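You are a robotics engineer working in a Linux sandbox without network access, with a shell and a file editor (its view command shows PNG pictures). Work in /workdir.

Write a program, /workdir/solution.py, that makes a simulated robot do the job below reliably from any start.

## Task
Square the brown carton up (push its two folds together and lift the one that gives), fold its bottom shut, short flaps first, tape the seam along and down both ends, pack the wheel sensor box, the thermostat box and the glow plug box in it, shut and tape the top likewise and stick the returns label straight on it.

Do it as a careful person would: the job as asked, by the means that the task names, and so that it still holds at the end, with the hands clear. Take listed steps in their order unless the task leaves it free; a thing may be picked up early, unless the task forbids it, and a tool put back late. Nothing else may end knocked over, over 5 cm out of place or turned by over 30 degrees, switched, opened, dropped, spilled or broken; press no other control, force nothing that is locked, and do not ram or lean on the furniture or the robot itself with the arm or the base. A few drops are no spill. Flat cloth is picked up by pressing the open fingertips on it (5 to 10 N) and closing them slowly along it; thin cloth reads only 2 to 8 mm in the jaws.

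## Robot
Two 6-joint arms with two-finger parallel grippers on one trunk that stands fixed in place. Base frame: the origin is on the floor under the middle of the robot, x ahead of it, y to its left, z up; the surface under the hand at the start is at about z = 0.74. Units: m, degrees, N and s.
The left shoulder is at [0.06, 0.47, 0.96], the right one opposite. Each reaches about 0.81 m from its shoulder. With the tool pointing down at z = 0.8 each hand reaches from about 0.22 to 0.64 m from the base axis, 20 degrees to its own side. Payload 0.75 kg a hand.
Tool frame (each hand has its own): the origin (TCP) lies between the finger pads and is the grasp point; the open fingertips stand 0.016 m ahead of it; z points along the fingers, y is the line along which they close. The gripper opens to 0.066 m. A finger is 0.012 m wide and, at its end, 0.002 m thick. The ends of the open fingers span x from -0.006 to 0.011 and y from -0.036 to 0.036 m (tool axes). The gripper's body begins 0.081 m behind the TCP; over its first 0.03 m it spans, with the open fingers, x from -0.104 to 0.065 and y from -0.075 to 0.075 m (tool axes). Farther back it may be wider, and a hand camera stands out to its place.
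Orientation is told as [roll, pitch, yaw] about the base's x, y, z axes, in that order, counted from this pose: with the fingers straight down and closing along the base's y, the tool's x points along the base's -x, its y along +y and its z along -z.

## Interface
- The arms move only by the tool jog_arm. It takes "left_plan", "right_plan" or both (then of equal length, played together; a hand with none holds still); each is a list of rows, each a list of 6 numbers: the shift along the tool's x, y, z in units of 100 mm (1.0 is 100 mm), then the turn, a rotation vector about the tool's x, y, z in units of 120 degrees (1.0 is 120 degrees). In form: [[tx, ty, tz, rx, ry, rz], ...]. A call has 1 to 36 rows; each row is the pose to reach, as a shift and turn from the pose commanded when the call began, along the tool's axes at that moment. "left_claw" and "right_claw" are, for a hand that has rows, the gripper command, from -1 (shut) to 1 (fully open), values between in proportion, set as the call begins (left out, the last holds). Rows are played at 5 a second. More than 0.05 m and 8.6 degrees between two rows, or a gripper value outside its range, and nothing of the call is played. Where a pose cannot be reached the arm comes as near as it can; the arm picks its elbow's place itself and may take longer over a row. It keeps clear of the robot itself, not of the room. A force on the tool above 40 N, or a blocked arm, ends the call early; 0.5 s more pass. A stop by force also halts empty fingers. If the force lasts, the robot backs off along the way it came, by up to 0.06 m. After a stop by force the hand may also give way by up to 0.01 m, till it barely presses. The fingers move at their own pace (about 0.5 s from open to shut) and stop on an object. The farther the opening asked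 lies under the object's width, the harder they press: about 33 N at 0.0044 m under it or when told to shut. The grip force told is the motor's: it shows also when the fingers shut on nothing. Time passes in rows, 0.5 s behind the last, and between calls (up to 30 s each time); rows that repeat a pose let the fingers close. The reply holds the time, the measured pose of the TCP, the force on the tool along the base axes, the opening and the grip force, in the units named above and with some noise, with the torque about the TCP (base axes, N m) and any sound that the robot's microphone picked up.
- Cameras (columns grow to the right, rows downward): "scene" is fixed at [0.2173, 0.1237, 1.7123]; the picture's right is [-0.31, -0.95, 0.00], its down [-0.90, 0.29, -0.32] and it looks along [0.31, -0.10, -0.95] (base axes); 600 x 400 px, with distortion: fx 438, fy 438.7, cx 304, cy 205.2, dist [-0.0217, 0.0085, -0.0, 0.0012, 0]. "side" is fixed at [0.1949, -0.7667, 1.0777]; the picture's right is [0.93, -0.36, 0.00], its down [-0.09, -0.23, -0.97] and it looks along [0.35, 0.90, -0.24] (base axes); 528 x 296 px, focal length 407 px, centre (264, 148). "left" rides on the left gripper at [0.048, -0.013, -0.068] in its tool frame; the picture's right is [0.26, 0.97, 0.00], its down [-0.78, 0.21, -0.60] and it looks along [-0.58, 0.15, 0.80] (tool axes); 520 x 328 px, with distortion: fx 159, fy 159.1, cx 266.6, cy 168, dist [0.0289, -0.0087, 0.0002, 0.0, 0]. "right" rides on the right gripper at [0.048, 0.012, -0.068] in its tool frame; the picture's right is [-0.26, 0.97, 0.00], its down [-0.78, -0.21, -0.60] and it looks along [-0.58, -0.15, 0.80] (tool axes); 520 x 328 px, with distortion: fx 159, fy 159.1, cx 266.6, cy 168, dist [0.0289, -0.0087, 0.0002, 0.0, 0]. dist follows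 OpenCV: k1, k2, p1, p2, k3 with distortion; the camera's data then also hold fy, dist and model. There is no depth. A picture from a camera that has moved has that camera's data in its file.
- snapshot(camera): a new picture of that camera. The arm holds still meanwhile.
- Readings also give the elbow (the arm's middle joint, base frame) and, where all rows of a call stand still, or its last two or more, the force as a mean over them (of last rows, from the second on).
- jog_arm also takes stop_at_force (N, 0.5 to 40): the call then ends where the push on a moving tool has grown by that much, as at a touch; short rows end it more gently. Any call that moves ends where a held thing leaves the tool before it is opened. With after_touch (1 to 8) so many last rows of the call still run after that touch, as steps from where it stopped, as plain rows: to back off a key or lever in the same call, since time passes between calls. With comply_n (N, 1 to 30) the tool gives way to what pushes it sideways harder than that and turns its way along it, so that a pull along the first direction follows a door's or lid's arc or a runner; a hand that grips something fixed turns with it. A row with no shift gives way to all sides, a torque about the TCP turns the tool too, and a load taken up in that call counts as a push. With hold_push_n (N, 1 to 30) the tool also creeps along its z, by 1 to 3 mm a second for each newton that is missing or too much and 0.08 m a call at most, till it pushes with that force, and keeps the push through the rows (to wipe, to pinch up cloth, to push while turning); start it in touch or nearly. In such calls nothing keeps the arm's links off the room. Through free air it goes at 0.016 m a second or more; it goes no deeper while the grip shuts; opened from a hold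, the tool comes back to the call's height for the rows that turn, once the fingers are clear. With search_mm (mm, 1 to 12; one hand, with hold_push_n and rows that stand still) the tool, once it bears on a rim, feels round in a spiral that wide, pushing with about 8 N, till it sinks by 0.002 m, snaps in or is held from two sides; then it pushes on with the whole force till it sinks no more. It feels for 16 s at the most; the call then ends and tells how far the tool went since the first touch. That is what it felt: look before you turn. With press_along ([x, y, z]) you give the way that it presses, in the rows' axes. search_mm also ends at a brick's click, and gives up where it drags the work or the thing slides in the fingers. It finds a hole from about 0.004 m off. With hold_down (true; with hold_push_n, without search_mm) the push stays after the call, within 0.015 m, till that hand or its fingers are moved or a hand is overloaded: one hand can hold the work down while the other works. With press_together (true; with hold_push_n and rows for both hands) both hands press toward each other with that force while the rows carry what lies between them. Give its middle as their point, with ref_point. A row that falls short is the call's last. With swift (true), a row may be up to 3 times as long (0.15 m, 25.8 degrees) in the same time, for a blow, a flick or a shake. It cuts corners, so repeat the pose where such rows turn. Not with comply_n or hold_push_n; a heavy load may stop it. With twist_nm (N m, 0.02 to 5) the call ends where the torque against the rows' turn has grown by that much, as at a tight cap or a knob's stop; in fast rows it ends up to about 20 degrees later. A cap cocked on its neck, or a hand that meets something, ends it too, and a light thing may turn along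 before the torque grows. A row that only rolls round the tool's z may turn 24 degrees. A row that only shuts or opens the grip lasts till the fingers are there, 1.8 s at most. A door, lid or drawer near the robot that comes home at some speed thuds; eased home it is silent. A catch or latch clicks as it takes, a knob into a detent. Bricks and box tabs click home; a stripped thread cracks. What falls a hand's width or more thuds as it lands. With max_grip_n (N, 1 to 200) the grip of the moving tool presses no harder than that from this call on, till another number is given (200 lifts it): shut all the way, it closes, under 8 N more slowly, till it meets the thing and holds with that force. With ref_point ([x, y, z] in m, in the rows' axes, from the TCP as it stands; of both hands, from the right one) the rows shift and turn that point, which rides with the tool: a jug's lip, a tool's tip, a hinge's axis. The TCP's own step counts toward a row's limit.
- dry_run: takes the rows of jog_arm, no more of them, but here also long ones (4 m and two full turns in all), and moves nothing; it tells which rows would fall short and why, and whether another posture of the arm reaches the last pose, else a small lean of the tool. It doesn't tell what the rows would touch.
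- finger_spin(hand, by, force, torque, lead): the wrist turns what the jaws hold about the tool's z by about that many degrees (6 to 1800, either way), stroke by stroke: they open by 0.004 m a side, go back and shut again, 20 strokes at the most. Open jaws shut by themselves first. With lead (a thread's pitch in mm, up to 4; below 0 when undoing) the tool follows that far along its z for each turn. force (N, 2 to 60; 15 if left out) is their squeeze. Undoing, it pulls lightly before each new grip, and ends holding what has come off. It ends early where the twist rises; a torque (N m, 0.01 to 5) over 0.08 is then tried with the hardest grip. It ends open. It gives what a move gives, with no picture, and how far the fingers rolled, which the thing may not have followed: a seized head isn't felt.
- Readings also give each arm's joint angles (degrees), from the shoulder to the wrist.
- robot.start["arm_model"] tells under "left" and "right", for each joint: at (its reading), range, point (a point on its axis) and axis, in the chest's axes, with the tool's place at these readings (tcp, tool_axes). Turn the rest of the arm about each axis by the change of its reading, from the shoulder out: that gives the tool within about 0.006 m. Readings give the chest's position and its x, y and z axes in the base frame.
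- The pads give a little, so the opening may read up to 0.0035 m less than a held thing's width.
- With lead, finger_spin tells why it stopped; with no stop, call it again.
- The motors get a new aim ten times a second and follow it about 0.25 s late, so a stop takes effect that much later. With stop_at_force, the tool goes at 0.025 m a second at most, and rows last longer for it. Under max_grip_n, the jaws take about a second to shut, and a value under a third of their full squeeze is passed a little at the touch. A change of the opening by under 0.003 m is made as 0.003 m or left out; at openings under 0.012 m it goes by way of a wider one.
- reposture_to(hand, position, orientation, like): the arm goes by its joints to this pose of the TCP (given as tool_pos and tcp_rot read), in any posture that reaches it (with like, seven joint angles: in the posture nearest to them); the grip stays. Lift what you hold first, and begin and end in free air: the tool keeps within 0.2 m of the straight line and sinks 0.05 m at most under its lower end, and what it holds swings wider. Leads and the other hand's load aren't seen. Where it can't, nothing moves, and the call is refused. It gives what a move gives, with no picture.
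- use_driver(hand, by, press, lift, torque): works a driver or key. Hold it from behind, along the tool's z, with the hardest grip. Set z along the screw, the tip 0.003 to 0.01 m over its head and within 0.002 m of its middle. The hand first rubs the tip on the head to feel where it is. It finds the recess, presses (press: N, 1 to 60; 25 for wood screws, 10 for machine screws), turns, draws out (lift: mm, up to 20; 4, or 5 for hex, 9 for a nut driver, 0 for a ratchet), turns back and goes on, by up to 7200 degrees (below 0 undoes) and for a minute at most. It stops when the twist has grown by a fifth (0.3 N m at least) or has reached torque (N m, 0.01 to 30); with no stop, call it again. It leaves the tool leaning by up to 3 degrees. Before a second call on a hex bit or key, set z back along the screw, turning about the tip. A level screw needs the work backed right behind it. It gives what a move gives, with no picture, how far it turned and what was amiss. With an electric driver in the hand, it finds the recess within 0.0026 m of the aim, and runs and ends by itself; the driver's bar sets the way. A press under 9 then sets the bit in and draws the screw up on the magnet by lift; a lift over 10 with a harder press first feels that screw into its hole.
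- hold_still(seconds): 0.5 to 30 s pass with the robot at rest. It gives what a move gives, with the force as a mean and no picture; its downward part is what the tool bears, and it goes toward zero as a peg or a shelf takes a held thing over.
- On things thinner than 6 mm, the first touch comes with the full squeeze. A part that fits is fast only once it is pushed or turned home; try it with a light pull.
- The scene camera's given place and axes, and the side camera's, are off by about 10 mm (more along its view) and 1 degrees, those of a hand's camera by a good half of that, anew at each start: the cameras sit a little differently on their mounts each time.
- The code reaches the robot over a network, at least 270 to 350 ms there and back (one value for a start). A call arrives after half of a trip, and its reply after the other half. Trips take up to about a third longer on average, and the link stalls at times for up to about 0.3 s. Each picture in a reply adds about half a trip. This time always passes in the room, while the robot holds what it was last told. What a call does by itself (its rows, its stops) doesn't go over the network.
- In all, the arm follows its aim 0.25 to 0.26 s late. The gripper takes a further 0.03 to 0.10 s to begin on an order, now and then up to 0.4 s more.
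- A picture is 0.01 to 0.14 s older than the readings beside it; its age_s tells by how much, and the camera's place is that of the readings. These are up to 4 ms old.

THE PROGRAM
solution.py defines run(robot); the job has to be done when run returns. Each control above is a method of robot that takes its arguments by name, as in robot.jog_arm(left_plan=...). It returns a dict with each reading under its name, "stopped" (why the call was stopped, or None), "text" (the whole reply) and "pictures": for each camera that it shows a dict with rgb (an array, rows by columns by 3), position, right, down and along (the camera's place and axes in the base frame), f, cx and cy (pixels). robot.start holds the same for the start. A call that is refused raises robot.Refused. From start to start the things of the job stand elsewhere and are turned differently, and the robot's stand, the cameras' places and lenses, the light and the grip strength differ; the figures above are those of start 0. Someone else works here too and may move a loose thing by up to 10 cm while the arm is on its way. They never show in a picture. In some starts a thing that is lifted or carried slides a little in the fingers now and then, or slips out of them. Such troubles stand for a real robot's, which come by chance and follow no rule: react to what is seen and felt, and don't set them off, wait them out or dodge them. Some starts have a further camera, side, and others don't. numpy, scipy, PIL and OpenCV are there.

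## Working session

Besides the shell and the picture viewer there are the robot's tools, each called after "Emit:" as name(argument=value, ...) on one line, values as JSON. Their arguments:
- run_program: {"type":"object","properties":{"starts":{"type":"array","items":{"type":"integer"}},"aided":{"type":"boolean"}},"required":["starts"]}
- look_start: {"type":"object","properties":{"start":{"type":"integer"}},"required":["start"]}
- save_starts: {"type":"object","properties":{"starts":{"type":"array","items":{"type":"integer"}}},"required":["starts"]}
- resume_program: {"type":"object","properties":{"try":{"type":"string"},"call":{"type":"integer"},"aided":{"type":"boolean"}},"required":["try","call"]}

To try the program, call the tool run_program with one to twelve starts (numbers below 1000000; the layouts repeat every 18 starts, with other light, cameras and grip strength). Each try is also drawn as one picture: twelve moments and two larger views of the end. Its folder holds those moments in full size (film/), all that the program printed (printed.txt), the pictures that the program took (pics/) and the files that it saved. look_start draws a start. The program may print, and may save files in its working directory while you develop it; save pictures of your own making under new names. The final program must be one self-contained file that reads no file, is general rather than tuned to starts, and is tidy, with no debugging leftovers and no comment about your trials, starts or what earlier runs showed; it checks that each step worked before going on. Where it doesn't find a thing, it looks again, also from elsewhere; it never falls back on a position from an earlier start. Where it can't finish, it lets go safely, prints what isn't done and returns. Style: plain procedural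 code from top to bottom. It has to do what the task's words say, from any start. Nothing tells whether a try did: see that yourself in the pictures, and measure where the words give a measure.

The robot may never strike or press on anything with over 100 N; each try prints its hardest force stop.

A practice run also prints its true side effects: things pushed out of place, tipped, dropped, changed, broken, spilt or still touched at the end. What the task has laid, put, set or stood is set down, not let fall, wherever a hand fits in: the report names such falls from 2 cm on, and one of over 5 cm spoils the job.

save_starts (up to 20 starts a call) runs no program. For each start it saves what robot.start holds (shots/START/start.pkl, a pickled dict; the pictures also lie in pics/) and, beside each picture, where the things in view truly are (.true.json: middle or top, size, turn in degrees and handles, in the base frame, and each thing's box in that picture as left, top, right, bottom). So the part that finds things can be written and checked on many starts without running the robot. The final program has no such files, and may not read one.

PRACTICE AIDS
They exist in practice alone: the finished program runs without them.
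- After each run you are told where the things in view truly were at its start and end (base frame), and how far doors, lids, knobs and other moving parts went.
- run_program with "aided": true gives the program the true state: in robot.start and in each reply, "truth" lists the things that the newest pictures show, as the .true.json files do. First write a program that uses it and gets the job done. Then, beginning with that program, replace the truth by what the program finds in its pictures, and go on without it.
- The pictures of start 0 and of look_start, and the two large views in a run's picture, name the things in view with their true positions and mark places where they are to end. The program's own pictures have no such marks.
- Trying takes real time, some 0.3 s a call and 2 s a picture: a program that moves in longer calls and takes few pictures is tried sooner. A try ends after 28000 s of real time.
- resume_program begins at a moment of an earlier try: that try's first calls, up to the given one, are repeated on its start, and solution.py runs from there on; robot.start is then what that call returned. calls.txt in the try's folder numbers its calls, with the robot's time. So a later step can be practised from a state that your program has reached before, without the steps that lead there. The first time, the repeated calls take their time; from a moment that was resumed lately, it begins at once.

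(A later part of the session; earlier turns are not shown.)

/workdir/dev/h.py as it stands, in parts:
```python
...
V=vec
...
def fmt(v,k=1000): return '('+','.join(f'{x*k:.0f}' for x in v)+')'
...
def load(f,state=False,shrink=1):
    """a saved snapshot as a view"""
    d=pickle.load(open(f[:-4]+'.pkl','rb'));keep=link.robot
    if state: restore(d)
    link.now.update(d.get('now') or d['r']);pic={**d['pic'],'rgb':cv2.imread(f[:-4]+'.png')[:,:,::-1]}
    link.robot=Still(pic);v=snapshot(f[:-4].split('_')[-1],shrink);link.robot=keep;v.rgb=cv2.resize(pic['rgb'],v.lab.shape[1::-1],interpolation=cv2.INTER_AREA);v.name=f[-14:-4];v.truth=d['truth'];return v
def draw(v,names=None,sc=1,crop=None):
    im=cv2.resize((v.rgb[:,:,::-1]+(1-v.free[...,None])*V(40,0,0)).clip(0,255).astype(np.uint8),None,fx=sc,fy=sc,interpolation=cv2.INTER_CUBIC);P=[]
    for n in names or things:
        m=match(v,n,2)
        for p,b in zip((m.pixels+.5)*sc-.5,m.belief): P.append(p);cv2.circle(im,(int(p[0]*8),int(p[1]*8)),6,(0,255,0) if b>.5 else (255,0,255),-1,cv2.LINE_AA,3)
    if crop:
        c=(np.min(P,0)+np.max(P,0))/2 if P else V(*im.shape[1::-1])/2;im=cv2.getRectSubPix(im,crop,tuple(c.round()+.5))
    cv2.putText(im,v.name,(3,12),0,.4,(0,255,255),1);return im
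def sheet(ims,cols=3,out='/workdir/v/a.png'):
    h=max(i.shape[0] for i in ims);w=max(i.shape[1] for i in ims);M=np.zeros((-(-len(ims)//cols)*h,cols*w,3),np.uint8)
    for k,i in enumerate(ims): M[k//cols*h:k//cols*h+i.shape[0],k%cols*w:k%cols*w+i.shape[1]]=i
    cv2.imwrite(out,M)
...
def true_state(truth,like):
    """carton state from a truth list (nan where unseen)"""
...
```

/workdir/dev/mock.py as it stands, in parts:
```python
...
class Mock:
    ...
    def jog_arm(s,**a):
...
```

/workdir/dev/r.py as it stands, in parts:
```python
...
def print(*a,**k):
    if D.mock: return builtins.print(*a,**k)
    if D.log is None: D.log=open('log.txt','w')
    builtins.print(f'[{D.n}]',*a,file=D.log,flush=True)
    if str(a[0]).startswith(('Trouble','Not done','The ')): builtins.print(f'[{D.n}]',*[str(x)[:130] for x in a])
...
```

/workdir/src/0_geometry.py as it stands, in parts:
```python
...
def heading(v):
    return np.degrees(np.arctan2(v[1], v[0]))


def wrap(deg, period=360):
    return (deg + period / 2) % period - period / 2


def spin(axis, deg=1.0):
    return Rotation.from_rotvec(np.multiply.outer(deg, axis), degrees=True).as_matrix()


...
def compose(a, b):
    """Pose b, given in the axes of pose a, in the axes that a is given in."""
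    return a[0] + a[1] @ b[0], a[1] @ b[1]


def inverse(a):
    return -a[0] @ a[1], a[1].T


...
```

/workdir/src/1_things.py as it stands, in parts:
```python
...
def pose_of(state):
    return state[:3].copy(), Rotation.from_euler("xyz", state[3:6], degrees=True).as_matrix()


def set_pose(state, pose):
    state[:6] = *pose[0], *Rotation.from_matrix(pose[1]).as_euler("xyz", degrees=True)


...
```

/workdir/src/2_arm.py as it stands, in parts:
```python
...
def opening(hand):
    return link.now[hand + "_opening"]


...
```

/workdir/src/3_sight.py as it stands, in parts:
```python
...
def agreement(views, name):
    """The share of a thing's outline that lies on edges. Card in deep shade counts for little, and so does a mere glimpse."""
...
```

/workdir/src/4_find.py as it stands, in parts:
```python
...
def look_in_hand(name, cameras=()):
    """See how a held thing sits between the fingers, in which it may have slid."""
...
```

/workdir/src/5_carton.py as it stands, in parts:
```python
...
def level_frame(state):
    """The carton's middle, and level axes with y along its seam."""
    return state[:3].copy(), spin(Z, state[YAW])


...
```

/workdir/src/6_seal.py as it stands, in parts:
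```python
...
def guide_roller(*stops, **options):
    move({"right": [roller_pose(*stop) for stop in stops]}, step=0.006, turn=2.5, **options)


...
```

```bash
cd /workdir && cat > dev/et2.py <<'E'
"""et2.py RUNS : how the gun sat in the hand before the second wall, against the first press's outcome"""
exec(open('/workdir/dev/h.py').read())
def calls(d):
    f=open(d+'/calls.pkl','rb')
    while f.peek(1): yield pickle.load(f)
_snap=snapshot;L=[]
for run in sys.argv[1:]:
  for d in sorted(glob.glob(f'/workdir/runs/{run}*')):
    C=list(calls(d))
    for i,c in enumerate(C):
        if 'end_tape' in c[2] and 'end_tape' not in C[i-1][2]:
            n=c[0]-3;ok='rip' in C[i+1][4]['text'].split('heard')[-1][:12]
            snapshot=_snap;vs={'right':load(f'{d}/s{n:03d}_right.png',True,2),'scene':load(f'{d}/s{n+1:03d}_scene.png')}
            snapshot=lambda c,*a:vs[c]
            look_in_hand('gun',['scene']);p,R=inverse(pose_of(things['gun'].state))
            L.append((C[i][4]['right_finger_force'],f"{d[-3:]}@{n} g={C[i][4]['right_finger_force']:.0f} tcp={fmt(p)} tilt={wrap(heading(R[:,2]*V(1,0,0)+Y*R[2,2])-90):.0f},{np.degrees(np.arcsin(R[1,2])):.0f} sh={things['carton'].state[SHEAR]:.0f} F={fmt(C[i+1][4]['right_contact_force'],1)} {'' if ok else 'FAIL'}"))
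for l in sorted(L): print(l[1])
E
python3 dev/et2.py 118 113
```

```text
285@563 g=21 tcp=(188,34,7) tilt=-0,0 sh=88 F=(-3,-3,-1) 
294@174 g=21 tcp=(192,34,7) tilt=2,-0 sh=88 F=(-2,5,-0) 
285@456 g=21 tcp=(192,32,13) tilt=17,0 sh=88 F=(-4,-8,-1) FAIL
285@196 g=21 tcp=(195,33,7) tilt=1,-0 sh=88 F=(-3,5,-1) 
294@401 g=21 tcp=(193,34,8) tilt=-1,0 sh=88 F=(-3,-6,0) 
281@423 g=22 tcp=(189,33,7) tilt=2,-0 sh=88 F=(-4,-7,-0) 
281@197 g=22 tcp=(191,33,9) tilt=2,-0 sh=87 F=(-3,6,-1) 
286@176 g=23 tcp=(195,34,4) tilt=-1,-0 sh=90 F=(-3,4,-0) 
286@432 g=23 tcp=(186,33,7) tilt=-1,0 sh=88 F=(-4,-6,1) 
263@197 g=25 tcp=(190,33,6) tilt=1,-0 sh=87 F=(-3,6,1) 
263@431 g=25 tcp=(189,33,5) tilt=-2,-0 sh=87 F=(-5,-4,-0) 
261@174 g=26 tcp=(189,34,10) tilt=2,-0 sh=88 F=(-3,2,-1) 
277@176 g=26 tcp=(186,33,7) tilt=1,-1 sh=88 F=(-4,6,0) 
277@423 g=26 tcp=(187,33,7) tilt=-0,-0 sh=88 F=(-5,-6,1) 
293@173 g=26 tcp=(190,34,10) tilt=0,0 sh=89 F=(-2,6,-0) FAIL
268@175 g=27 tcp=(189,34,13) tilt=7,-0 sh=88 F=(-4,5,-1) FAIL
293@270 g=27 tcp=(189,34,10) tilt=-2,0 sh=88 F=(-3,4,0) 
293@515 g=28 tcp=(183,34,9) tilt=1,0 sh=89 F=(-4,-5,-0) 
268@524 g=28 tcp=(186,34,9) tilt=-1,0 sh=88 F=(-4,-6,1) 
268@284 g=28 tcp=(187,34,7) tilt=3,-0 sh=88 F=(-2,4,-0) FAIL
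278@397 g=29 tcp=(182,34,7) tilt=-1,-0 sh=88 F=(-4,-4,0) 
278@175 g=29 tcp=(191,33,9) tilt=3,-0 sh=88 F=(-2,6,0) 
284@413 g=30 tcp=(185,33,8) tilt=-1,-0 sh=87 F=(-4,-6,1) 
291@422 g=30 tcp=(186,33,8) tilt=0,-0 sh=88 F=(-3,-7,0) 
291@177 g=30 tcp=(191,34,7) tilt=-1,-0 sh=88 F=(-2,8,-0) 
288@432 g=30 tcp=(183,34,6) tilt=-3,0 sh=88 F=(-4,-6,0) 
284@175 g=31 tcp=(188,33,7) tilt=-0,-0 sh=87 F=(-3,5,-1) 
276@442 g=31 tcp=(188,33,8) tilt=-1,-0 sh=88 F=(-4,-4,-1) 
288@175 g=31 tcp=(189,33,5) tilt=1,-0 sh=88 F=(-4,6,0) 
276@173 g=31 tcp=(187,34,8) tilt=-2,-0 sh=86 F=(-3,5,0) 
287@433 g=32 tcp=(187,33,7) tilt=-1,-0 sh=87 F=(-4,-4,0) 
270@176 g=32 tcp=(184,33,7) tilt=1,-0 sh=88 F=(-4,6,0) 
287@197 g=32 tcp=(184,34,10) tilt=1,-0 sh=87 F=(-4,6,-1) 
258@174 g=33 tcp=(185,34,8) tilt=-1,-0 sh=86 F=(-2,5,-0) 
273@202 g=33 tcp=(188,33,6) tilt=1,-0 sh=87 F=(-3,6,-0) 
292@410 g=33 tcp=(187,33,8) tilt=-2,0 sh=88 F=(-5,-7,1) 
290@447 g=33 tcp=(186,33,8) tilt=1,0 sh=88 F=(-4,-7,1) 
289@400 g=33 tcp=(185,33,8) tilt=-1,-0 sh=88 F=(-4,-6,1) 
296@398 g=33 tcp=(183,34,7) tilt=-5,0 sh=88 F=(-5,-4,0) 
273@426 g=33 tcp=(188,33,7) tilt=0,-0 sh=88 F=(-5,-8,-0) 
295@400 g=33 tcp=(190,33,3) tilt=2,-0 sh=88 F=(-5,-6,-0) 
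010@198 g=33 tcp=(182,35,9) tilt=1,-0 sh=87 F=(-3,6,-1) 
289@175 g=33 tcp=(186,33,6) tilt=-2,-0 sh=90 F=(-4,6,1) 
290@199 g=33 tcp=(185,34,9) tilt=-0,0 sh=87 F=(-4,6,0) FAIL
292@175 g=33 tcp=(187,33,8) tilt=-1,0 sh=86 F=(-3,6,-0) 
296@175 g=33 tcp=(187,34,6) tilt=-1,-0 sh=89 F=(-5,6,0) 
258@414 g=33 tcp=(183,34,7) tilt=1,0 sh=88 F=(-4,-6,-1) 
295@175 g=34 tcp=(183,33,6) tilt=-1,-0 sh=88 F=(-3,5,0) 
```

```bash
cd /workdir && cat > dev/e_end.py <<'E'
def run(robot):
    at(robot,'118_start293/s173');D.n=172;D.save=False
    look_in_hand("gun", ["scene"])
    def show(tag):
        T=[]
        for c in ('scene',): link.robot.snapshot(camera=c);T+=D.last
        s=true_state(T,things['carton'].state);m,a=level_frame(s);g={t['name']:t for t in T}['red tape gun']
        builtins.print(tag,'centre',fmt((g['centre']-m)@a-V(0,WALL,LID)),g['yaw'],g['tilt'],g['foot_top_z'],fs(s)[:26],f"M={V(*link.now['right_moment'])@a[:,0]:.2f}",opening('right'),link.heard);link.heard=''
    high=-.019;low=-.053
    guide_roller((WALL, 0, 80, 60, 0.004),(WALL, -0.012, 90, 30, 0.004))
    guide_roller((WALL, high, 90, PITCH0, 0.005), free=True);show('b')
    guide_roller((WALL, high, 90, PITCH0, -0.005),(WALL, high, 90, PITCH0, 0, 6, PRY));show('c')
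    for z in (-.03,-.042,low):
        guide_roller((WALL, z, 90, PITCH0, 0, 6, PRY));show(z)
    for p in (36,43,50,57,64):
        guide_roller((WALL, low, 90, p, 0, 5, PRY));show(p)
PITCH0=16;PRY=7
E
```

```text
(no output)
```

Emit:
resume_program(try="118_start293", call=172, aided=true)

```text
start 293: the program ran to its end; ended at 520 s after 23 calls; force stops 0; side effects: returns carton back bottom is still touched; returns gun is still touched; picture: runs/121_start293/film.png
truly, at the start (base frame, m): wheel sensor box middle [0.377, 0.348, 0.758], turned -92.0 degrees; brown carton inside top [0.435, 0.065, 0.828], turned -90.0 degrees; thermostat box middle [0.494, 0.237, 0.76], turned -141.0 degrees; glow plug box middle [0.607, 0.357, 0.754], turned -140.0 degrees; returns label middle [0.405, -0.33, 0.815], turned -90.0 degrees; brown carton back bottom flap middle [0.386, -0.105, 0.752], turned to 0.0 degrees (shut 90.0, open 0.0); brown carton left bottom flap middle [0.39, 0.1, 0.749], turned to 0.0 degrees (shut 90.0, open 0.0); brown carton back wall middle [0.48, -0.105, 0.752], turned to 178.0 degrees (shut 90.0, open 0.0); brown carton front bottom flap middle [0.386, 0.065, 0.742], turned to 0.0 degrees (shut 90.0, open 0.0); brown carton left wall middle [0.48, 0.1, 0.749], turned to 2.0 degrees (shut 90.0, open 0.0); label feeder middle [0.431, -0.33, 0.777], turned -90.0 degrees; brown carton back top flap middle [0.574, -0.105, 0.752], turned to 0.0 degrees (shut 90.0, open 0.0); brown carton left top flap middle [0.57, 0.1, 0.749], turned to 0.0 degrees (shut 90.0, open 0.0); brown carton right top flap middle [0.57, -0.14, 0.745], turned to -0.0 degrees (shut 90.0, open 0.0); brown carton front top flap middle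 [0.574, 0.065, 0.742], turned to 0.0 degrees (shut 90.0, open 0.0)
truly, at the end (base frame, m): brown carton middle [0.357, -0.12, 0.876], turned -47.0 degrees; wheel sensor box middle [0.377, 0.348, 0.758], turned -92.0 degrees; brown carton inside top [0.42, -0.062, 0.921], turned -47.0 degrees; thermostat box middle [0.5, 0.302, 0.76], turned -178.0 degrees; glow plug box middle [0.607, 0.357, 0.754], turned -140.0 degrees; returns label middle [0.405, -0.33, 0.815], turned -90.0 degrees; brown carton left bottom flap middle [0.368, -0.006, 0.921], turned to 93.0 degrees (shut 90.0, open 0.0); red tape gun middle [0.304, 0.047, 1.03], turned -58.0 degrees; brown carton back bottom flap middle [0.456, -0.036, 0.927], turned to 90.3 degrees (shut 90.0, open 0.0); brown carton back wall middle [0.488, -0.006, 0.876], turned to 91.8 degrees (shut 90.0, open 0.0); brown carton left wall middle [0.34, 0.027, 0.876], turned to 88.3 degrees (shut 90.0, open 0.0); brown carton front bottom flap middle [0.388, -0.091, 0.927], turned to 90.2 degrees (shut 90.0, open 0.0); brown carton right bottom flap middle [0.476, -0.121, 0.923], turned to 90.0 degrees (shut 90.0, open 0.0); brown carton back top flap middle [0.488, -0.007, 0.783], turned to 0.0 degrees (shut 90.0, open 0.0); brown carton left top flap middle [0.34, 0.027, 0.787], turned to 0.0 degrees (shut 90.0, open 0.0); brown carton right wall middle [0.505, -0.153, 0.876], turned to 88.2 degrees (shut 90.0, open 0.0)
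truly, parts that move: brown carton back bottom flap turns from 90 (shut) to 0 (open) degrees: 0 at the start, 0 to 90.3 on the way, 90.3 at the end; brown carton left bottom flap turns from 90 (shut) to 0 (open) degrees: 0 at the start, 0 to 93 on the way, 93 at the end; brown carton back wall turns from 90 (shut) to 0 (open) degrees: 178 at the start, 91.8 to 178 on the way, 91.8 at the end; brown carton front bottom flap turns from 90 (shut) to 0 (open) degrees: 0 at the start, 0 to 90.3 on the way, 90.2 at the end; brown carton left wall turns from 90 (shut) to 0 (open) degrees: 2 at the start, 2 to 88.3 on the way, 88.3 at the end; brown carton back top flap turns from 90 (shut) to 0 (open) degrees: 0 at the start, 0 to 0.9 on the way, 0 at the end; brown carton left top flap turns from 90 (shut) to 0 (open) degrees: 0 at the start, 0 to 0 on the way, 0 at the end; brown carton right top flap turns from 90 (shut) to 0 (open) degrees: -0 at the start, -0 to -0 on the way, -0 at the end
b centre (-9,139,71) -50.0 90 [0.894, 1.104] (418,-62,876) 0 180 41 88  M=0.38 0.0218 
c centre (-13,136,71) -51.0 91 [0.897, 1.101] (418,-62,876) 0 180 41 88  M=0.87 0.0233 
-0.03 centre (-9,137,63) -52.0 92 [0.891, 1.09] (422,-63,876) 0 180 42 88  M=0.60 0.0233 
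-0.042 centre (-9,137,51) -52.0 92 [0.879, 1.079] (422,-63,876) 0 180 42 88  M=0.56 0.0233 
-0.053 centre (-8,137,40) -52.0 92 [0.868, 1.068] (422,-63,876) 0 180 43 88  M=0.64 0.0233 
36 centre (-10,101,75) -54.0 90 [0.865, 1.141] (422,-63,876) 0 180 43 88  M=0.73 0.0233 
43 centre (-11,86,85) -55.0 89 [0.864, 1.161] (422,-63,876) 0 180 43 88  M=0.85 0.0233 
50 centre (-11,72,92) -56.0 88 [0.864, 1.177] (422,-63,876) 0 180 43 88  M=0.79 0.0233 heard: snap
57 centre (-12,56,100) -56.0 88 [0.866, 1.191] (422,-63,876) 0 180 43 88  M=0.88 0.0233 
64 centre (-13,37,102) -58.0 87 [0.864, 1.197] (422,-63,876) 0 180 43 88  M=0.89 0.0237
```

```bash
cd /workdir && sed -i 's/^PITCH0=.*/PITCH0=30;PRY=11.6/; s/^    high=-.019;low=-.053/    high=-.019;low=-.053;move({"left": meant("left",-Z*.009)},step=.005);builtins.print(link.now["left_contact_force"],fmt(fingertips("left")-Z*LID))/' dev/e_end.py
```

```text
(no output)
```

Emit:
resume_program(try="118_start293", call=172, aided=true)

```text
start 293: the program ran to its end; ended at 515 s after 24 calls; force stops 0; side effects: returns carton back bottom is still touched; returns gun is still touched; picture: runs/122_start293/film.png
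truly, at the start (base frame, m): wheel sensor box middle [0.377, 0.348, 0.758], turned -92.0 degrees; brown carton inside top [0.435, 0.065, 0.828], turned -90.0 degrees; thermostat box middle [0.494, 0.237, 0.76], turned -141.0 degrees; glow plug box middle [0.607, 0.357, 0.754], turned -140.0 degrees; returns label middle [0.405, -0.33, 0.815], turned -90.0 degrees; brown carton back bottom flap middle [0.386, -0.105, 0.752], turned to 0.0 degrees (shut 90.0, open 0.0); brown carton left bottom flap middle [0.39, 0.1, 0.749], turned to 0.0 degrees (shut 90.0, open 0.0); brown carton back wall middle [0.48, -0.105, 0.752], turned to 178.0 degrees (shut 90.0, open 0.0); brown carton front bottom flap middle [0.386, 0.065, 0.742], turned to 0.0 degrees (shut 90.0, open 0.0); brown carton left wall middle [0.48, 0.1, 0.749], turned to 2.0 degrees (shut 90.0, open 0.0); label feeder middle [0.431, -0.33, 0.777], turned -90.0 degrees; brown carton back top flap middle [0.574, -0.105, 0.752], turned to 0.0 degrees (shut 90.0, open 0.0); brown carton left top flap middle [0.57, 0.1, 0.749], turned to 0.0 degrees (shut 90.0, open 0.0); brown carton right top flap middle [0.57, -0.14, 0.745], turned to -0.0 degrees (shut 90.0, open 0.0); brown carton front top flap middle [0.574, 0.065, 0.742], turned to 0.0 degrees (shut 90.0, open 0.0)
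truly, at the end (base frame, m): brown carton middle [0.352, -0.119, 0.876], turned -49.0 degrees; wheel sensor box middle [0.377, 0.348, 0.758], turned -92.0 degrees; brown carton inside top [0.418, -0.063, 0.921], turned -49.0 degrees; thermostat box middle [0.5, 0.302, 0.76], turned -178.0 degrees; glow plug box middle [0.607, 0.357, 0.754], turned -140.0 degrees; returns label middle [0.405, -0.33, 0.815], turned -90.0 degrees; brown carton left bottom flap middle [0.367, -0.006, 0.921], turned to 93.0 degrees (shut 90.0, open 0.0); brown carton back bottom flap middle [0.454, -0.038, 0.927], turned to 90.3 degrees (shut 90.0, open 0.0); red tape gun middle [0.304, 0.048, 1.029], turned -52.0 degrees; brown carton back wall middle [0.487, -0.01, 0.876], turned to 91.8 degrees (shut 90.0, open 0.0); brown carton left wall middle [0.34, 0.028, 0.876], turned to 88.2 degrees (shut 90.0, open 0.0); brown carton front bottom flap middle [0.385, -0.091, 0.927], turned to 90.2 degrees (shut 90.0, open 0.0); brown carton right bottom flap middle [0.472, -0.123, 0.923], turned to 90.4 degrees (shut 90.0, open 0.0); brown carton back top flap middle [0.487, -0.01, 0.783], turned to 0.3 degrees (shut 90.0, open 0.0); brown carton left top flap middle [0.34, 0.028, 0.787], turned to 0.0 degrees (shut 90.0, open 0.0); brown carton right wall middle [0.499, -0.157, 0.876], turned to 88.2 degrees (shut 90.0, open 0.0)
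truly, parts that move: brown carton back bottom flap turns from 90 (shut) to 0 (open) degrees: 0 at the start, 0 to 90.3 on the way, 90.3 at the end; brown carton left bottom flap turns from 90 (shut) to 0 (open) degrees: 0 at the start, 0 to 93 on the way, 93 at the end; brown carton back wall turns from 90 (shut) to 0 (open) degrees: 178 at the start, 91.8 to 178 on the way, 91.8 at the end; brown carton front bottom flap turns from 90 (shut) to 0 (open) degrees: 0 at the start, 0 to 90.3 on the way, 90.2 at the end; brown carton left wall turns from 90 (shut) to 0 (open) degrees: 2 at the start, 2 to 88.2 on the way, 88.2 at the end; brown carton back top flap turns from 90 (shut) to 0 (open) degrees: 0 at the start, 0 to 0.9 on the way, 0.3 at the end; brown carton left top flap turns from 90 (shut) to 0 (open) degrees: 0 at the start, 0 to 0 on the way, 0 at the end; brown carton right top flap turns from 90 (shut) to 0 (open) degrees: -0 at the start, -0 to -0 on the way, -0 at the end
[2.8, 2.6, 20.4] (72,57,2)
b centre (-8,115,98) -50.0 90 [0.893, 1.159] (418,-63,876) 0 180 41 88  M=0.35 0.0218 
c centre (-13,110,96) -51.0 91 [0.892, 1.156] (420,-64,876) 0 180 41 88  M=1.07 0.0248 
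-0.03 centre (-14,110,86) -52.0 92 [0.883, 1.146] (420,-64,876) 0 180 41 88  M=0.93 0.0248 
-0.042 centre (-15,111,74) -52.0 92 [0.871, 1.133] (420,-64,876) 0 180 41 88  M=0.89 0.0248 
-0.053 centre (-15,111,64) -52.0 92 [0.861, 1.123] (420,-64,876) 0 180 41 88  M=0.92 0.0248 
36 centre (-14,99,72) -52.0 91 [0.86, 1.14] (420,-64,876) 0 180 41 88  M=0.75 0.0248 
43 centre (-14,84,82) -52.0 91 [0.86, 1.159] (420,-64,876) 0 180 41 88  M=0.86 0.0248 
50 centre (-14,68,89) -52.0 90 [0.86, 1.174] (420,-64,876) 0 180 41 88  M=0.74 0.0248 heard: snap
57 centre (-15,53,97) -52.0 90 [0.862, 1.187] (420,-64,876) 0 180 41 88  M=0.88 0.0248 
64 centre (-15,37,101) -52.0 89 [0.863, 1.194] (420,-64,876) 0 180 41 88  M=0.91 0.0252
```

```bash
cd /workdir && cat > dev/e_end.py <<'E'
_rp=roller_pose
def roller_pose(y,z,*a):
    p,R=_rp(y,z,*a);m,ax=level_frame(things['carton'].state);c=m+ax@V(0,y,0)
    return c+spin(Z,D.skew)@(p-c)+ax[:,0]*D.side,spin(Z,D.skew)@R
def run(robot):
    at(robot,'118_start293/s173');D.n=172;D.save=False;D.skew=D.side=0
    look_in_hand("gun", ["scene"])
    def show(tag):
        T=[]
        for c in ('scene',): link.robot.snapshot(camera=c);T+=D.last
        s=true_state(T,things['carton'].state);m,a=level_frame(s);g={t['name']:t for t in T}['red tape gun']
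        builtins.print(tag,'centre',fmt((g['centre']-m)@a-V(0,WALL,LID)),g['yaw'],g['tilt'],g['foot_top_z'][0],fs(s)[:26],f"M={V(*link.now['right_moment'])@a[:,0]:.2f}",opening('right'),link.heard);link.heard=''
    high=-.019;low=-.053
    guide_roller((WALL, 0, 80, 60, 0.004),(WALL, -0.012, 90, 30, 0.004));show('a')
    D.skew=SKEW
    guide_roller((WALL, high, 90, PITCH0, 0.005), free=True);show('b')
    guide_roller((WALL, high, 90, PITCH0, -0.005),(WALL, high, 90, PITCH0, 0, 6, PRY));show('c')
    for z in (-.042,low):
        guide_roller((WALL, z, 90, PITCH0, 0, 6, PRY));show(z)
    guide_roller((WALL, low, 90, 57, 0, 5, PRY));show(57)
    guide_roller((WALL, low, 90, 60, 0.024), (WALL, 0.04, 90, 63, 0.024), (-0.02, 0.05, 90, 75), free=True)
    D.save=True;link.robot.snapshot(camera='scene')
PITCH0=30;PRY=11.6;SKEW=2.5
E
```

```text
(no output)
```

Emit:
resume_program(try="118_start293", call=172, aided=true)

```text
start 293: the program ran to its end; ended at 521 s after 17 calls; force stops 0; side effects: returns carton back bottom is still touched; returns gun is still touched; picture: runs/123_start293/film.png
truly, at the start (base frame, m): wheel sensor box middle [0.377, 0.348, 0.758], turned -92.0 degrees; brown carton inside top [0.435, 0.065, 0.828], turned -90.0 degrees; thermostat box middle [0.494, 0.237, 0.76], turned -141.0 degrees; glow plug box middle [0.607, 0.357, 0.754], turned -140.0 degrees; returns label middle [0.405, -0.33, 0.815], turned -90.0 degrees; brown carton back bottom flap middle [0.386, -0.105, 0.752], turned to 0.0 degrees (shut 90.0, open 0.0); brown carton left bottom flap middle [0.39, 0.1, 0.749], turned to 0.0 degrees (shut 90.0, open 0.0); brown carton back wall middle [0.48, -0.105, 0.752], turned to 178.0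 degrees (shut 90.0, open 0.0); brown carton front bottom flap middle [0.386, 0.065, 0.742], turned to 0.0 degrees (shut 90.0, open 0.0); brown carton left wall middle [0.48, 0.1, 0.749], turned to 2.0 degrees (shut 90.0, open 0.0); label feeder middle [0.431, -0.33, 0.777], turned -90.0 degrees; brown carton back top flap middle [0.574, -0.105, 0.752], turned to 0.0 degrees (shut 90.0, open 0.0); brown carton left top flap middle [0.57, 0.1, 0.749], turned to 0.0 degrees (shut 90.0, open 0.0); brown carton right top flap middle [0.57, -0.14, 0.745], turned to -0.0 degrees (shut 90.0, open 0.0); brown carton front top flap middle [0.574, 0.065, 0.742], turned to 0.0 degrees (shut 90.0, open 0.0)
truly, at the end (base frame, m): brown carton middle [0.357, -0.12, 0.876], turned -47.0 degrees; wheel sensor box middle [0.377, 0.348, 0.758], turned -92.0 degrees; brown carton inside top [0.421, -0.061, 0.921], turned -47.0 degrees; thermostat box middle [0.5, 0.302, 0.76], turned -178.0 degrees; glow plug box middle [0.607, 0.357, 0.754], turned -140.0 degrees; returns label middle [0.405, -0.33, 0.815], turned -90.0 degrees; brown carton left bottom flap middle [0.368, -0.006, 0.921], turned to 93.0 degrees (shut 90.0, open 0.0); brown carton back bottom flap middle [0.456, -0.035, 0.927], turned to 90.3 degrees (shut 90.0, open 0.0); red tape gun middle [0.426, -0.073, 1.12], turned -6.0 degrees; brown carton back wall middle [0.488, -0.006, 0.876], turned to 91.8 degrees (shut 90.0, open 0.0); brown carton left wall middle [0.34, 0.026, 0.876], turned to 88.2 degrees (shut 90.0, open 0.0); brown carton front bottom flap middle [0.389, -0.091, 0.927], turned to 90.2 degrees (shut 90.0, open 0.0); brown carton right bottom flap middle [0.477, -0.12, 0.923], turned to 90.0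 degrees (shut 90.0, open 0.0); brown carton back top flap middle [0.488, -0.006, 0.783], turned to -0.2 degrees (shut 90.0, open 0.0); brown carton left top flap middle [0.34, 0.026, 0.787], turned to 0.0 degrees (shut 90.0, open 0.0); brown carton right wall middle [0.506, -0.152, 0.876], turned to 88.2 degrees (shut 90.0, open 0.0)
truly, parts that move: brown carton back bottom flap turns from 90 (shut) to 0 (open) degrees: 0 at the start, 0 to 90.3 on the way, 90.3 at the end; brown carton left bottom flap turns from 90 (shut) to 0 (open) degrees: 0 at the start, 0 to 93 on the way, 93 at the end; brown carton back wall turns from 90 (shut) to 0 (open) degrees: 178 at the start, 91.8 to 178 on the way, 91.8 at the end; brown carton front bottom flap turns from 90 (shut) to 0 (open) degrees: 0 at the start, 0 to 90.3 on the way, 90.2 at the end; brown carton left wall turns from 90 (shut) to 0 (open) degrees: 2 at the start, 2 to 88.2 on the way, 88.2 at the end; brown carton back top flap turns from 90 (shut) to 0 (open) degrees: 0 at the start, -0.2 to 0.9 on the way, -0.2 at the end; brown carton left top flap turns from 90 (shut) to 0 (open) degrees: 0 at the start, 0 to 0 on the way, 0 at the end; brown carton right top flap turns from 90 (shut) to 0 (open) degrees: -0 at the start, -0 to -0 on the way, -0 at the end
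a centre (-9,113,103) -50.0 89 0.897 (418,-62,876) 0 180 41 88  M=0.28 0.0218 
b centre (-15,115,96) -47.0 89 0.891 (418,-62,876) 0 180 41 88  M=0.36 0.0218 
c centre (-13,111,99) -48.0 93 0.896 (421,-63,876) 0 180 42 88  M=1.12 0.0244 heard: rip
-0.042 centre (-11,111,78) -48.0 93 0.875 (423,-63,876) 0 180 43 88  M=0.98 0.0244 heard: rip
-0.053 centre (-11,111,66) -48.0 93 0.862 (423,-63,876) 0 180 43 88  M=0.95 0.0244 heard: rip
57 centre (-10,53,95) -48.0 91 0.861 (423,-63,876) 0 180 43 88  M=0.96 0.0248 heard: snap
```

```bash
cd /workdir && sed -i 's/^PITCH0=.*/PITCH0=30;PRY=5;SKEW=6.5/' dev/e_end.py
```

```text
(no output)
```

Emit:
resume_program(try="118_start293", call=172, aided=true)

```text
start 293: the program ran to its end; ended at 520 s after 17 calls; force stops 0; side effects: returns carton back bottom is still touched; returns gun is still touched; picture: runs/124_start293/film.png
truly, at the start (base frame, m): wheel sensor box middle [0.377, 0.348, 0.758], turned -92.0 degrees; brown carton inside top [0.435, 0.065, 0.828], turned -90.0 degrees; thermostat box middle [0.494, 0.237, 0.76], turned -141.0 degrees; glow plug box middle [0.607, 0.357, 0.754], turned -140.0 degrees; returns label middle [0.405, -0.33, 0.815], turned -90.0 degrees; brown carton back bottom flap middle [0.386, -0.105, 0.752], turned to 0.0 degrees (shut 90.0, open 0.0); brown carton left bottom flap middle [0.39, 0.1, 0.749], turned to 0.0 degrees (shut 90.0, open 0.0); brown carton back wall middle [0.48, -0.105, 0.752], turned to 178.0 degrees (shut 90.0, open 0.0); brown carton front bottom flap middle [0.386, 0.065, 0.742], turned to 0.0 degrees (shut 90.0, open 0.0); brown carton left wall middle [0.48, 0.1, 0.749], turned to 2.0 degrees (shut 90.0, open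 0.0); label feeder middle [0.431, -0.33, 0.777], turned -90.0 degrees; brown carton back top flap middle [0.574, -0.105, 0.752], turned to 0.0 degrees (shut 90.0, open 0.0); brown carton left top flap middle [0.57, 0.1, 0.749], turned to 0.0 degrees (shut 90.0, open 0.0); brown carton right top flap middle [0.57, -0.14, 0.745], turned to -0.0 degrees (shut 90.0, open 0.0); brown carton front top flap middle [0.574, 0.065, 0.742], turned to 0.0 degrees (shut 90.0, open 0.0)
truly, at the end (base frame, m): brown carton middle [0.355, -0.119, 0.876], turned -48.0 degrees; wheel sensor box middle [0.377, 0.348, 0.758], turned -92.0 degrees; brown carton inside top [0.419, -0.061, 0.921], turned -48.0 degrees; thermostat box middle [0.5, 0.302, 0.76], turned -178.0 degrees; glow plug box middle [0.607, 0.357, 0.754], turned -140.0 degrees; returns label middle [0.405, -0.33, 0.815], turned -90.0 degrees; brown carton left bottom flap middle [0.367, -0.005, 0.921], turned to 93.0 degrees (shut 90.0, open 0.0); brown carton back bottom flap middle [0.455, -0.036, 0.927], turned to 90.3 degrees (shut 90.0, open 0.0); red tape gun middle [0.419, -0.079, 1.121], turned -27.0 degrees; brown carton back wall middle [0.487, -0.007, 0.876], turned to 91.8 degrees (shut 90.0, open 0.0); brown carton left wall middle [0.34, 0.028, 0.876], turned to 88.2 degrees (shut 90.0, open 0.0); brown carton front bottom flap middle [0.387, -0.09, 0.927], turned to 90.2 degrees (shut 90.0, open 0.0); brown carton right bottom flap middle [0.474, -0.121, 0.923], turned to 90.0 degrees (shut 90.0, open 0.0); brown carton back top flap middle [0.487, -0.007, 0.783], turned to 0.3 degrees (shut 90.0, open 0.0); brown carton left top flap middle [0.34, 0.028, 0.787], turned to 0.0 degrees (shut 90.0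, open 0.0); brown carton right wall middle [0.502, -0.154, 0.876], turned to 88.2 degrees (shut 90.0, open 0.0)
truly, parts that move: brown carton back bottom flap turns from 90 (shut) to 0 (open) degrees: 0 at the start, 0 to 90.3 on the way, 90.3 at the end; brown carton left bottom flap turns from 90 (shut) to 0 (open) degrees: 0 at the start, 0 to 93 on the way, 93 at the end; brown carton back wall turns from 90 (shut) to 0 (open) degrees: 178 at the start, 91.8 to 178 on the way, 91.8 at the end; brown carton front bottom flap turns from 90 (shut) to 0 (open) degrees: 0 at the start, 0 to 90.3 on the way, 90.2 at the end; brown carton left wall turns from 90 (shut) to 0 (open) degrees: 2 at the start, 2 to 88.2 on the way, 88.2 at the end; brown carton back top flap turns from 90 (shut) to 0 (open) degrees: 0 at the start, 0 to 0.9 on the way, 0.3 at the end; brown carton left top flap turns from 90 (shut) to 0 (open) degrees: 0 at the start, 0 to 0 on the way, 0 at the end; brown carton right top flap turns from 90 (shut) to 0 (open) degrees: -0 at the start, -0 to -0 on the way, -0 at the end
a centre (-8,110,100) -46.0 93 0.892 (418,-62,876) 0 180 41 88  M=0.31 0.0218 
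b centre (-20,111,93) -39.0 93 0.886 (418,-62,876) 0 180 41 88  M=0.39 0.0218 
c centre (-20,107,95) -39.0 96 0.888 (419,-62,876) 0 180 41 88  M=1.08 0.0226 heard: rip
-0.042 centre (-20,106,74) -38.0 97 0.866 (420,-62,876) 0 180 41 88  M=0.95 0.0229 heard: rip
-0.053 centre (-20,107,63) -38.0 97 0.855 (420,-62,876) 0 180 41 88  M=0.80 0.0229 
57 centre (-14,51,94) -36.0 95 0.857 (421,-63,876) 0 180 42 88  M=0.75 0.0229 heard: snap
```

```bash
cd /workdir && grep -h "in hand" runs/12[0-4]*/log.txt; cat > /tmp/t.py <<'E'
exec(open('/workdir/dev/h.py').read())
_snap=snapshot;ims=[]
for d in ('123_start293','124_start293'):
    d='/workdir/runs/'+d;n=173
    snapshot=_snap;vs={'right':load(f'{d}/s{n:03d}_right.png',True,2),'scene':load(f'{d}/s{n+1:03d}_scene.png')}
    views=list(vs.values());name='gun';state=things[name].state;before=state.copy()
    for slide, tilt in product((0, -0.015, 0.015), (0, -10, 10)):
        set_pose(state, compose((X * slide, spin(Y, tilt)), pose_of(before)))
        fit(views, [name], [(state, [0.01, 0.0005, 0.015, 0.5, 5, 0.5])], (16, 12, 8, 4, 3))
        print(fmt(state[:3]-before[:3]),fmt(wrap(state[3:6]-before[3:6]),1),'%.2f'%agreement(views,name),*['%.2f'%agreement([v],name) for v in views],end=' | ')
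    print();state[:]=before
    snapshot=lambda c,*a:vs[c]
    look_in_hand('gun',['scene'])
    ims+=[draw(vs['right'],['gun'],2),draw(vs['scene'],['gun'],3,(420,328))]
    im=cv2.imread(sorted(glob.glob(d+'/s*scene.png'))[-1]);ims.append(cv2.resize(im[230:340,250:410],None,fx=3,fy=3))
sheet(ims,3)
E
ls runs/124_start293/ | tr '\n' ' '; ls runs/124_start293/pics | tr '\n' ' '
```

```text
[174] in hand gun (-1,-0,-5) (0,-2,0)  true-est (-7,-6,1) yaw -2 tilt 88
[174] in hand gun (-1,-0,-5) (0,-2,0)  true-est (-7,-6,1) yaw -2 tilt 88
[174] in hand gun (-1,-0,-5) (0,-2,0)  true-est (-7,-6,1) yaw -2 tilt 88
[174] in hand gun (-1,-0,-5) (0,-2,0)  true-est (-7,-6,1) yaw -2 tilt 88
[174] in hand gun (-1,-0,-5) (0,-2,0)  true-est (-7,-6,1) yaw -2 tilt 88
calls.pkl calls.txt film film.png log.txt pics printed.txt s189_scene.pkl s189_scene.png solution.py 211_right.json 211_right.png 212_scene.json 212_scene.png 214_scene.json 214_scene.png 216_scene.json 216_scene.png 218_scene.json 218_scene.png 220_scene.json 220_scene.png 222_scene.json 222_scene.png 224_scene.json 224_scene.png 227_scene.json 227_scene.png 
```

```bash
cd /workdir && python3 - <<'E'
import cv2,numpy as np
ims=[cv2.resize(cv2.imread(f'runs/{d}_start293/s189_scene.png')[120:340,230:460],None,fx=2.5,fy=2.5) for d in (123,124)]
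cv2.imwrite('v/a.png',np.hstack(ims))
E
```

```text
(no output)
```

View /workdir/v/a.png

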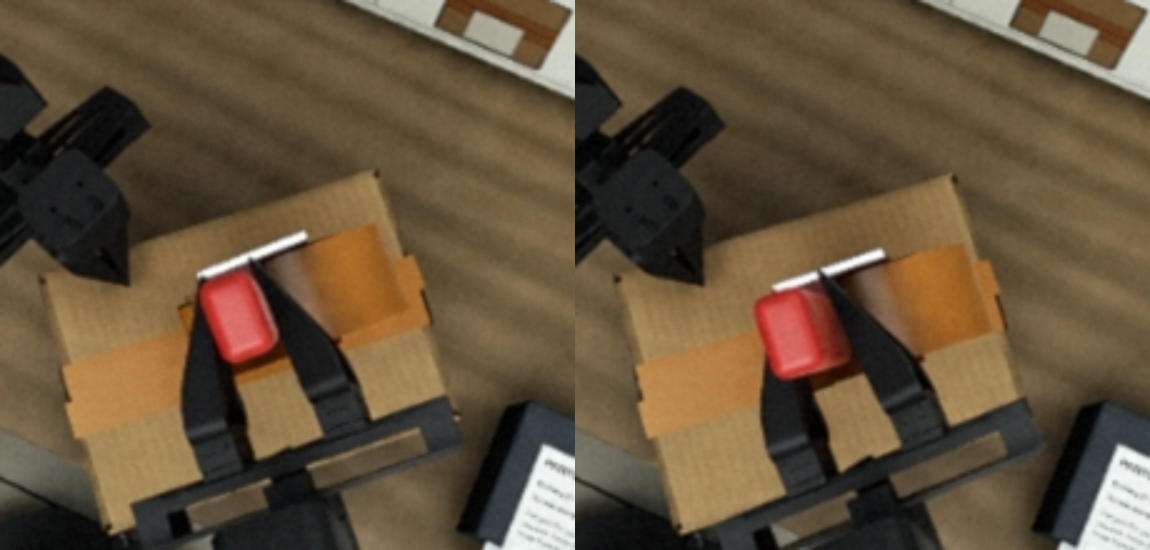

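```bash
cd /workdir && python3 - <<'E'
import sys;sys.path.insert(0,'/workdir/dev')
from ed import *
print(open('/workdir/dev/ed.py').read())
E
cat > /tmp/t.py <<'E'
import sys,glob,pickle,numpy as np
def calls(d):
    f=open(d+'/calls.pkl','rb')
    while f.peek(1): yield pickle.load(f)
L=[]
for d in sorted(glob.glob('/workdir/runs/11[38]*')):
    for n,name,st,k,r in calls(d):
        for h in('left','right'):
            F=np.array(r[h+'_contact_force'])
            if np.linalg.norm(F)>27: L.append(('>'.join(x.split(':')[0] for x in st.split('>'))[-45:]+':'+st.split(':')[-1]+h[0],d[-3:],round(np.linalg.norm(F))))
G={}
for a,b,c in L: G.setdefault(a,[]).append(f'{b}:{c}')
for a,b in G.items(): print(a,*b)
E
python3 /tmp/t.py
```

```text
import glob
def rep(old,new,count=1):
    hits=[(f,open(f).read()) for f in sorted(glob.glob('/workdir/src/*.py'))]
    hits=[(f,s) for f,s in hits if old in s]
    n=sum(s.count(old) for f,s in hits)
    assert n==count or (count is None and n),(n,old)
    for f,s in hits: open(f,'w').write(s.replace(old,new))
def func(name,new):
    """replace a top-level function"""
    import re
    for f in sorted(glob.glob('/workdir/src/*.py')):
        s=open(f).read();m=re.search(rf'^def {name}\(.*?(?=^\n\n\S|\Z)',s,re.S|re.M)
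        if m:
            open(f,'w').write(s[:m.start()]+(new.strip('\n')+'\n'+s[m.end():] if new else s[m.end()+2:]));return
    raise KeyError(name)

square_up>pin_lower_layer:107l 261:28 268:29 278:30 286:33 294:31
```

```bash
cd /workdir && cat > /tmp/t.py <<'E'
import sys,glob,pickle,numpy as np
def calls(d):
    f=open(d+'/calls.pkl','rb')
    while f.peek(1): yield pickle.load(f)
for d in sorted(glob.glob('/workdir/runs/118*')):
    C=list(calls(d))
    for i,(n,name,st,k,r) in enumerate(C):
        if 'take_gun' in st and 'grip' in st:
            print(d[-3:],n,*[str(np.round(np.array(c[4]['right_tool_pos'])*1000))+str(np.round(c[4]['right_contact_force'])) for c in C[i-1:i+1]],np.round(r['right_joint angles']))
E
python3 /tmp/t.py | sed 's/\. */ /g; s/  */ /g'; cat > solution.py <<'E'
def run(robot):
    def show(r): print({k[6:]:v for k,v in r.items() if k.startswith('right')},r['stopped'])
    show(robot.start)
    r=robot.snapshot(camera='scene');print([t for t in r['truth'] if 'gun' in t['name']])
    r=robot.snapshot(camera='right');print([t for t in r['truth'] if 'gun' in t['name']])
    for k in range(2): show(robot.jog_arm(right_plan=[[0]*6]*10,right_claw=-1,max_grip_n=200))
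    r=robot.snapshot(camera='right');print([t for t in r['truth'] if 'gun' in t['name']])
E
```

```text
285 173 [ 616 -358 760 ][2 1 4 ] [ 616 -358 760 ][ 8 2 10 ] [ 12 61 0 47 -2 74 -70 ]
285 433 [ 612 -377 760 ][1 2 4 ] [ 612 -377 760 ][ 8 3 12 ] [ 10 59 0 52 -2 72 -71 ]
285 540 [ 607 -397 761 ][2 0 3 ] [ 607 -396 760 ][ 8 2 10 ] [ 8 57 0 55 -2 71 -74 ]
286 153 [ 615 -356 762 ][4 0 3 ] [ 615 -356 761 ][-6 -2 4 ] [ 12 58 0 53 -2 68 -69 ]
286 409 [ 616 -370 764 ][4 1 2 ] [ 616 -371 761 ][-8 -1 3 ] [ 11 57 0 54 -2 68 -71 ]
287 174 [ 611 -362 762 ][-4 -0 2 ] [ 611 -362 761 ][-9 -1 2 ] [ 10 58 0 54 2 70 -68 ]
287 410 [ 610 -360 763 ][2 1 2 ] [ 610 -360 762 ][-1 -1 6 ] [ 11 57 0 54 1 69 -68 ]
288 152 [ 612 -358 764 ][ 2 -0 3 ] [ 612 -359 763 ][-0 0 3 ] [ 11 56 0 57 2 66 -69 ]
288 409 [ 610 -368 762 ][2 1 2 ] [ 610 -369 762 ][-5 -1 4 ] [ 10 55 0 59 1 65 -70 ]
289 152 [ 615 -359 763 ][3 1 3 ] [ 615 -359 762 ][1 1 4 ] [ 11 56 0 56 1 66 -70 ]
289 377 [ 613 -363 762 ][-0 -0 3 ] [ 614 -363 761 ][6 1 6 ] [ 10 56 0 58 1 64 -71 ]
290 176 [ 615 -362 762 ][1 0 2 ] [ 615 -362 762 ][0 1 5 ] [ 10 58 0 52 3 70 -73 ]
290 424 [ 612 -364 765 ][-0 -0 2 ] [ 611 -365 763 ][4 0 3 ] [ 10 58 0 53 2 71 -73 ]
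291 154 [ 574 -385 764 ][ 3 -0 2 ] [ 574 -385 762 ][8 1 6 ] [ 10 49 0 71 -2 61 -74 ]
291 399 [ 572 -401 764 ][ 2 -0 3 ] [ 572 -401 762 ][5 1 6 ] [ 9 48 0 72 -3 61 -75 ]
292 152 [ 614 -357 761 ][ 2 -0 4 ] [ 614 -357 761 ][-11 -3 4 ] [ 11 58 0 54 0 68 -71 ]
292 387 [ 611 -369 761 ][-12 -2 6 ] [ 614 -368 760 ][-15 -2 7 ] [ 10 57 0 55 0 68 -72 ]
293 150 [ 618 -357 761 ][3 0 3 ] [ 618 -357 760 ][12 3 10 ] [ 13 60 0 49 -5 72 -72 ]
293 247 [ 616 -366 761 ][-1 0 4 ] [ 616 -366 761 ][-1 0 7 ] [ 12 60 0 50 -5 72 -73 ]
293 492 [ 616 -378 761 ][-4 -0 4 ] [ 617 -378 761 ][-7 -0 10 ] [ 11 59 0 51 -5 72 -74 ]
294 151 [ 609 -383 762 ][1 0 3 ] [ 609 -383 762 ][4 1 5 ] [ 9 55 0 60 0 65 -76 ]
294 378 [ 606 -397 763 ][2 2 2 ] [ 605 -397 762 ][2 1 6 ] [ 8 54 0 62 0 64 -77 ]
295 152 [ 525 -387 764 ][2 0 2 ] [ 525 -387 763 ][-3 -0 4 ] [ 9 40 0 88 3 52 -67 ]
295 377 [ 523 -392 762 ][-5 0 4 ] [ 524 -392 762 ][-7 1 3 ] [ 9 40 0 88 2 52 -67 ]
296 152 [ 605 -375 763 ][4 1 3 ] [ 605 -375 762 ][ 4 -0 4 ] [ 10 55 0 59 -1 66 -85 ]
296 375 [ 610 -388 762 ][2 0 2 ] [ 610 -388 761 ][4 0 4 ] [ 9 56 0 58 -1 67 -86 ]
```

Emit:
resume_program(try="119_start303", call=407, aided=true)

```text
start 303: the program ran to its end; ended at 1129 s after 5 calls; force stops 0; side effects: returns carton back top is still touched; returns carton front top is still touched; returns gun is still touched; picture: runs/125_start303/film.png
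truly, at the start (base frame, m): wheel sensor box middle [0.404, 0.362, 0.758], turned 173.0 degrees; brown carton inside top [0.435, 0.065, 0.828], turned -90.0 degrees; thermostat box middle [0.462, 0.237, 0.76], turned 87.0 degrees; glow plug box middle [0.627, 0.277, 0.754], turned -83.0 degrees; returns label middle [0.405, -0.33, 0.815], turned -90.0 degrees; brown carton left bottom flap middle [0.39, 0.1, 0.749], turned to 0.0 degrees (shut 90.0, open 0.0); brown carton back bottom flap middle [0.386, -0.105, 0.752], turned to 0.0 degrees (shut 90.0, open 0.0); brown carton front bottom flap middle [0.386, 0.065, 0.742], turned to 0.0 degrees (shut 90.0, open 0.0); brown carton left wall middle [0.48, 0.1, 0.749], turned to 2.0 degrees (shut 90.0, open 0.0); brown carton back wall middle [0.48, -0.105, 0.752], turned to 178.0 degrees (shut 90.0, open 0.0); brown carton left top flap middle [0.57, 0.1, 0.749], turned to 0.0 degrees (shut 90.0, open 0.0); brown carton front top flap middle [0.574, 0.065, 0.742], turned to 0.0 degrees (shut 90.0, open 0.0); brown carton back top flap middle [0.574, -0.105, 0.752], turned to 0.0 degrees (shut 90.0, open 0.0); label feeder middle [0.431, -0.33, 0.777], turned -90.0 degrees
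truly, at the end (base frame, m): brown carton middle [0.505, 0.006, 0.792], turned -54.0 degrees; wheel sensor box middle [0.394, -0.08, 0.765], turned 125.0 degrees; brown carton inside top [0.435, -0.045, 0.748], turned -54.0 degrees; thermostat box middle [0.477, -0.014, 0.765], turned -54.0 degrees; glow plug box middle [0.434, -0.049, 0.761], turned -54.0 degrees; returns label middle [0.405, -0.33, 0.815], turned -90.0 degrees; brown carton left top flap middle [0.392, 0.017, 0.837], turned to 92.6 degrees (shut 90.0, open 0.0); red tape gun middle [0.626, -0.414, 0.769], turned -99.0 degrees; brown carton front top flap middle [0.47, -0.02, 0.843], turned to 90.3 degrees (shut 90.0, open 0.0); brown carton left wall middle [0.365, 0.051, 0.792], turned to 87.8 degrees (shut 90.0, open 0.0); brown carton back top flap middle [0.403, -0.076, 0.843], turned to 90.3 degrees (shut 90.0, open 0.0); brown carton left bottom flap middle [0.392, 0.017, 0.745], turned to 89.7 degrees (shut 90.0, open 0.0); brown carton back wall middle [0.368, -0.101, 0.792], turned to 92.2 degrees (shut 90.0, open 0.0); brown carton front bottom flap middle [0.47, -0.019, 0.742], turned to 90.0 degrees (shut 90.0, open 0.0); brown carton back bottom flap middle [0.403, -0.076, 0.742], turned to 90.0 degrees (shut 90.0, open 0.0); brown carton right top flap middle [0.481, -0.112, 0.839], turned to 90.0 degrees (shut 90.0, open 0.0)
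truly, parts that move: brown carton left bottom flap turns from 90 (shut) to 0 (open) degrees: 0 at the start, -3 to 153.1 on the way, 89.7 at the end; brown carton back bottom flap turns from 90 (shut) to 0 (open) degrees: 0 at the start, 0 to 90.3 on the way, 90 at the end; brown carton front bottom flap turns from 90 (shut) to 0 (open) degrees: 0 at the start, -0.2 to 90.3 on the way, 90 at the end; brown carton left wall turns from 90 (shut) to 0 (open) degrees: 2 at the start, 2 to 135 on the way, 87.8 at the end; brown carton back wall turns from 90 (shut) to 0 (open) degrees: 178 at the start, 45 to 178 on the way, 92.2 at the end; brown carton left top flap turns from 90 (shut) to 0 (open) degrees: 0 at the start, -0.9 to 152 on the way, 92.6 at the end; brown carton front top flap turns from 90 (shut) to 0 (open) degrees: 0 at the start, -0.3 to 90.3 on the way, 90.3 at the end; brown carton back top flap turns from 90 (shut) to 0 (open) degrees: 0 at the start, -3.3 to 90.3 on the way, 90.3 at the end
{'tool_pos': [0.6161, -0.3683, 0.7604], 'tcp_rot': [1.7, 2.8, 81.6], 'contact_force': [-3.2, -0.8, 4.6], 'moment': [-0.09, 0.17, -0.05], 'opening': 0.05, 'finger_force': 0.1, 'joint angles': [11.1, 60.4, 0.0, 48.5, -2.2, 73.7, -69.8], 'elbow': [0.3449, -0.4138, 1.057], "joints allow a turn about the tool's z of": [240.0, -100.0]} None
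[{'name': 'red tape gun', 'centre': [0.626, -0.414, 0.769], 'size': [0.307, 0.125, 0.058], 'yaw': -99.0, 'tilt': 0, 'foot_top_z': [0.74, 0.798], 'handles': [[0.623, -0.318, 0.769]]}]
[{'name': 'red tape gun', 'centre': [0.626, -0.413, 0.769], 'size': [0.307, 0.125, 0.058], 'yaw': -99.0, 'tilt': 0, 'foot_top_z': [0.74, 0.798], 'handles': [[0.623, -0.318, 0.769]]}]
{'tool_pos': [0.6167, -0.3672, 0.7601], 'tcp_rot': [1.4, 2.7, 81.7], 'contact_force': [-0.4, -0.1, 7.5], 'mean force': [-0.79, -0.34, 8.33], 'moment': [-0.16, 0.26, -0.06], 'opening': 0.022, 'finger_force': 25.2, 'joint angles': [11.2, 60.4, 0.0, 48.5, -2.3, 73.4, -69.8], 'elbow': [0.3449, -0.4129, 1.0571], "joints allow a turn about the tool's z of": [240.0, -100.0]} None
{'tool_pos': [0.6167, -0.3671, 0.7601], 'tcp_rot': [1.4, 2.7, 81.7], 'contact_force': [-0.6, -0.9, 8.7], 'mean force': [-1.02, -0.33, 8.44], 'moment': [-0.15, 0.2, -0.02], 'opening': 0.022, 'finger_force': 25.5, 'joint angles': [11.2, 60.4, 0.0, 48.5, -2.2, 73.4, -69.8], 'elbow': [0.3449, -0.4129, 1.0571], "joints allow a turn about the tool's z of": [240.0, -100.0]} None
[{'name': 'red tape gun', 'centre': [0.626, -0.414, 0.769], 'size': [0.307, 0.125, 0.058], 'yaw': -99.0, 'tilt': 0, 'foot_top_z': [0.74, 0.798], 'handles': [[0.623, -0.319, 0.769]]}]
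```

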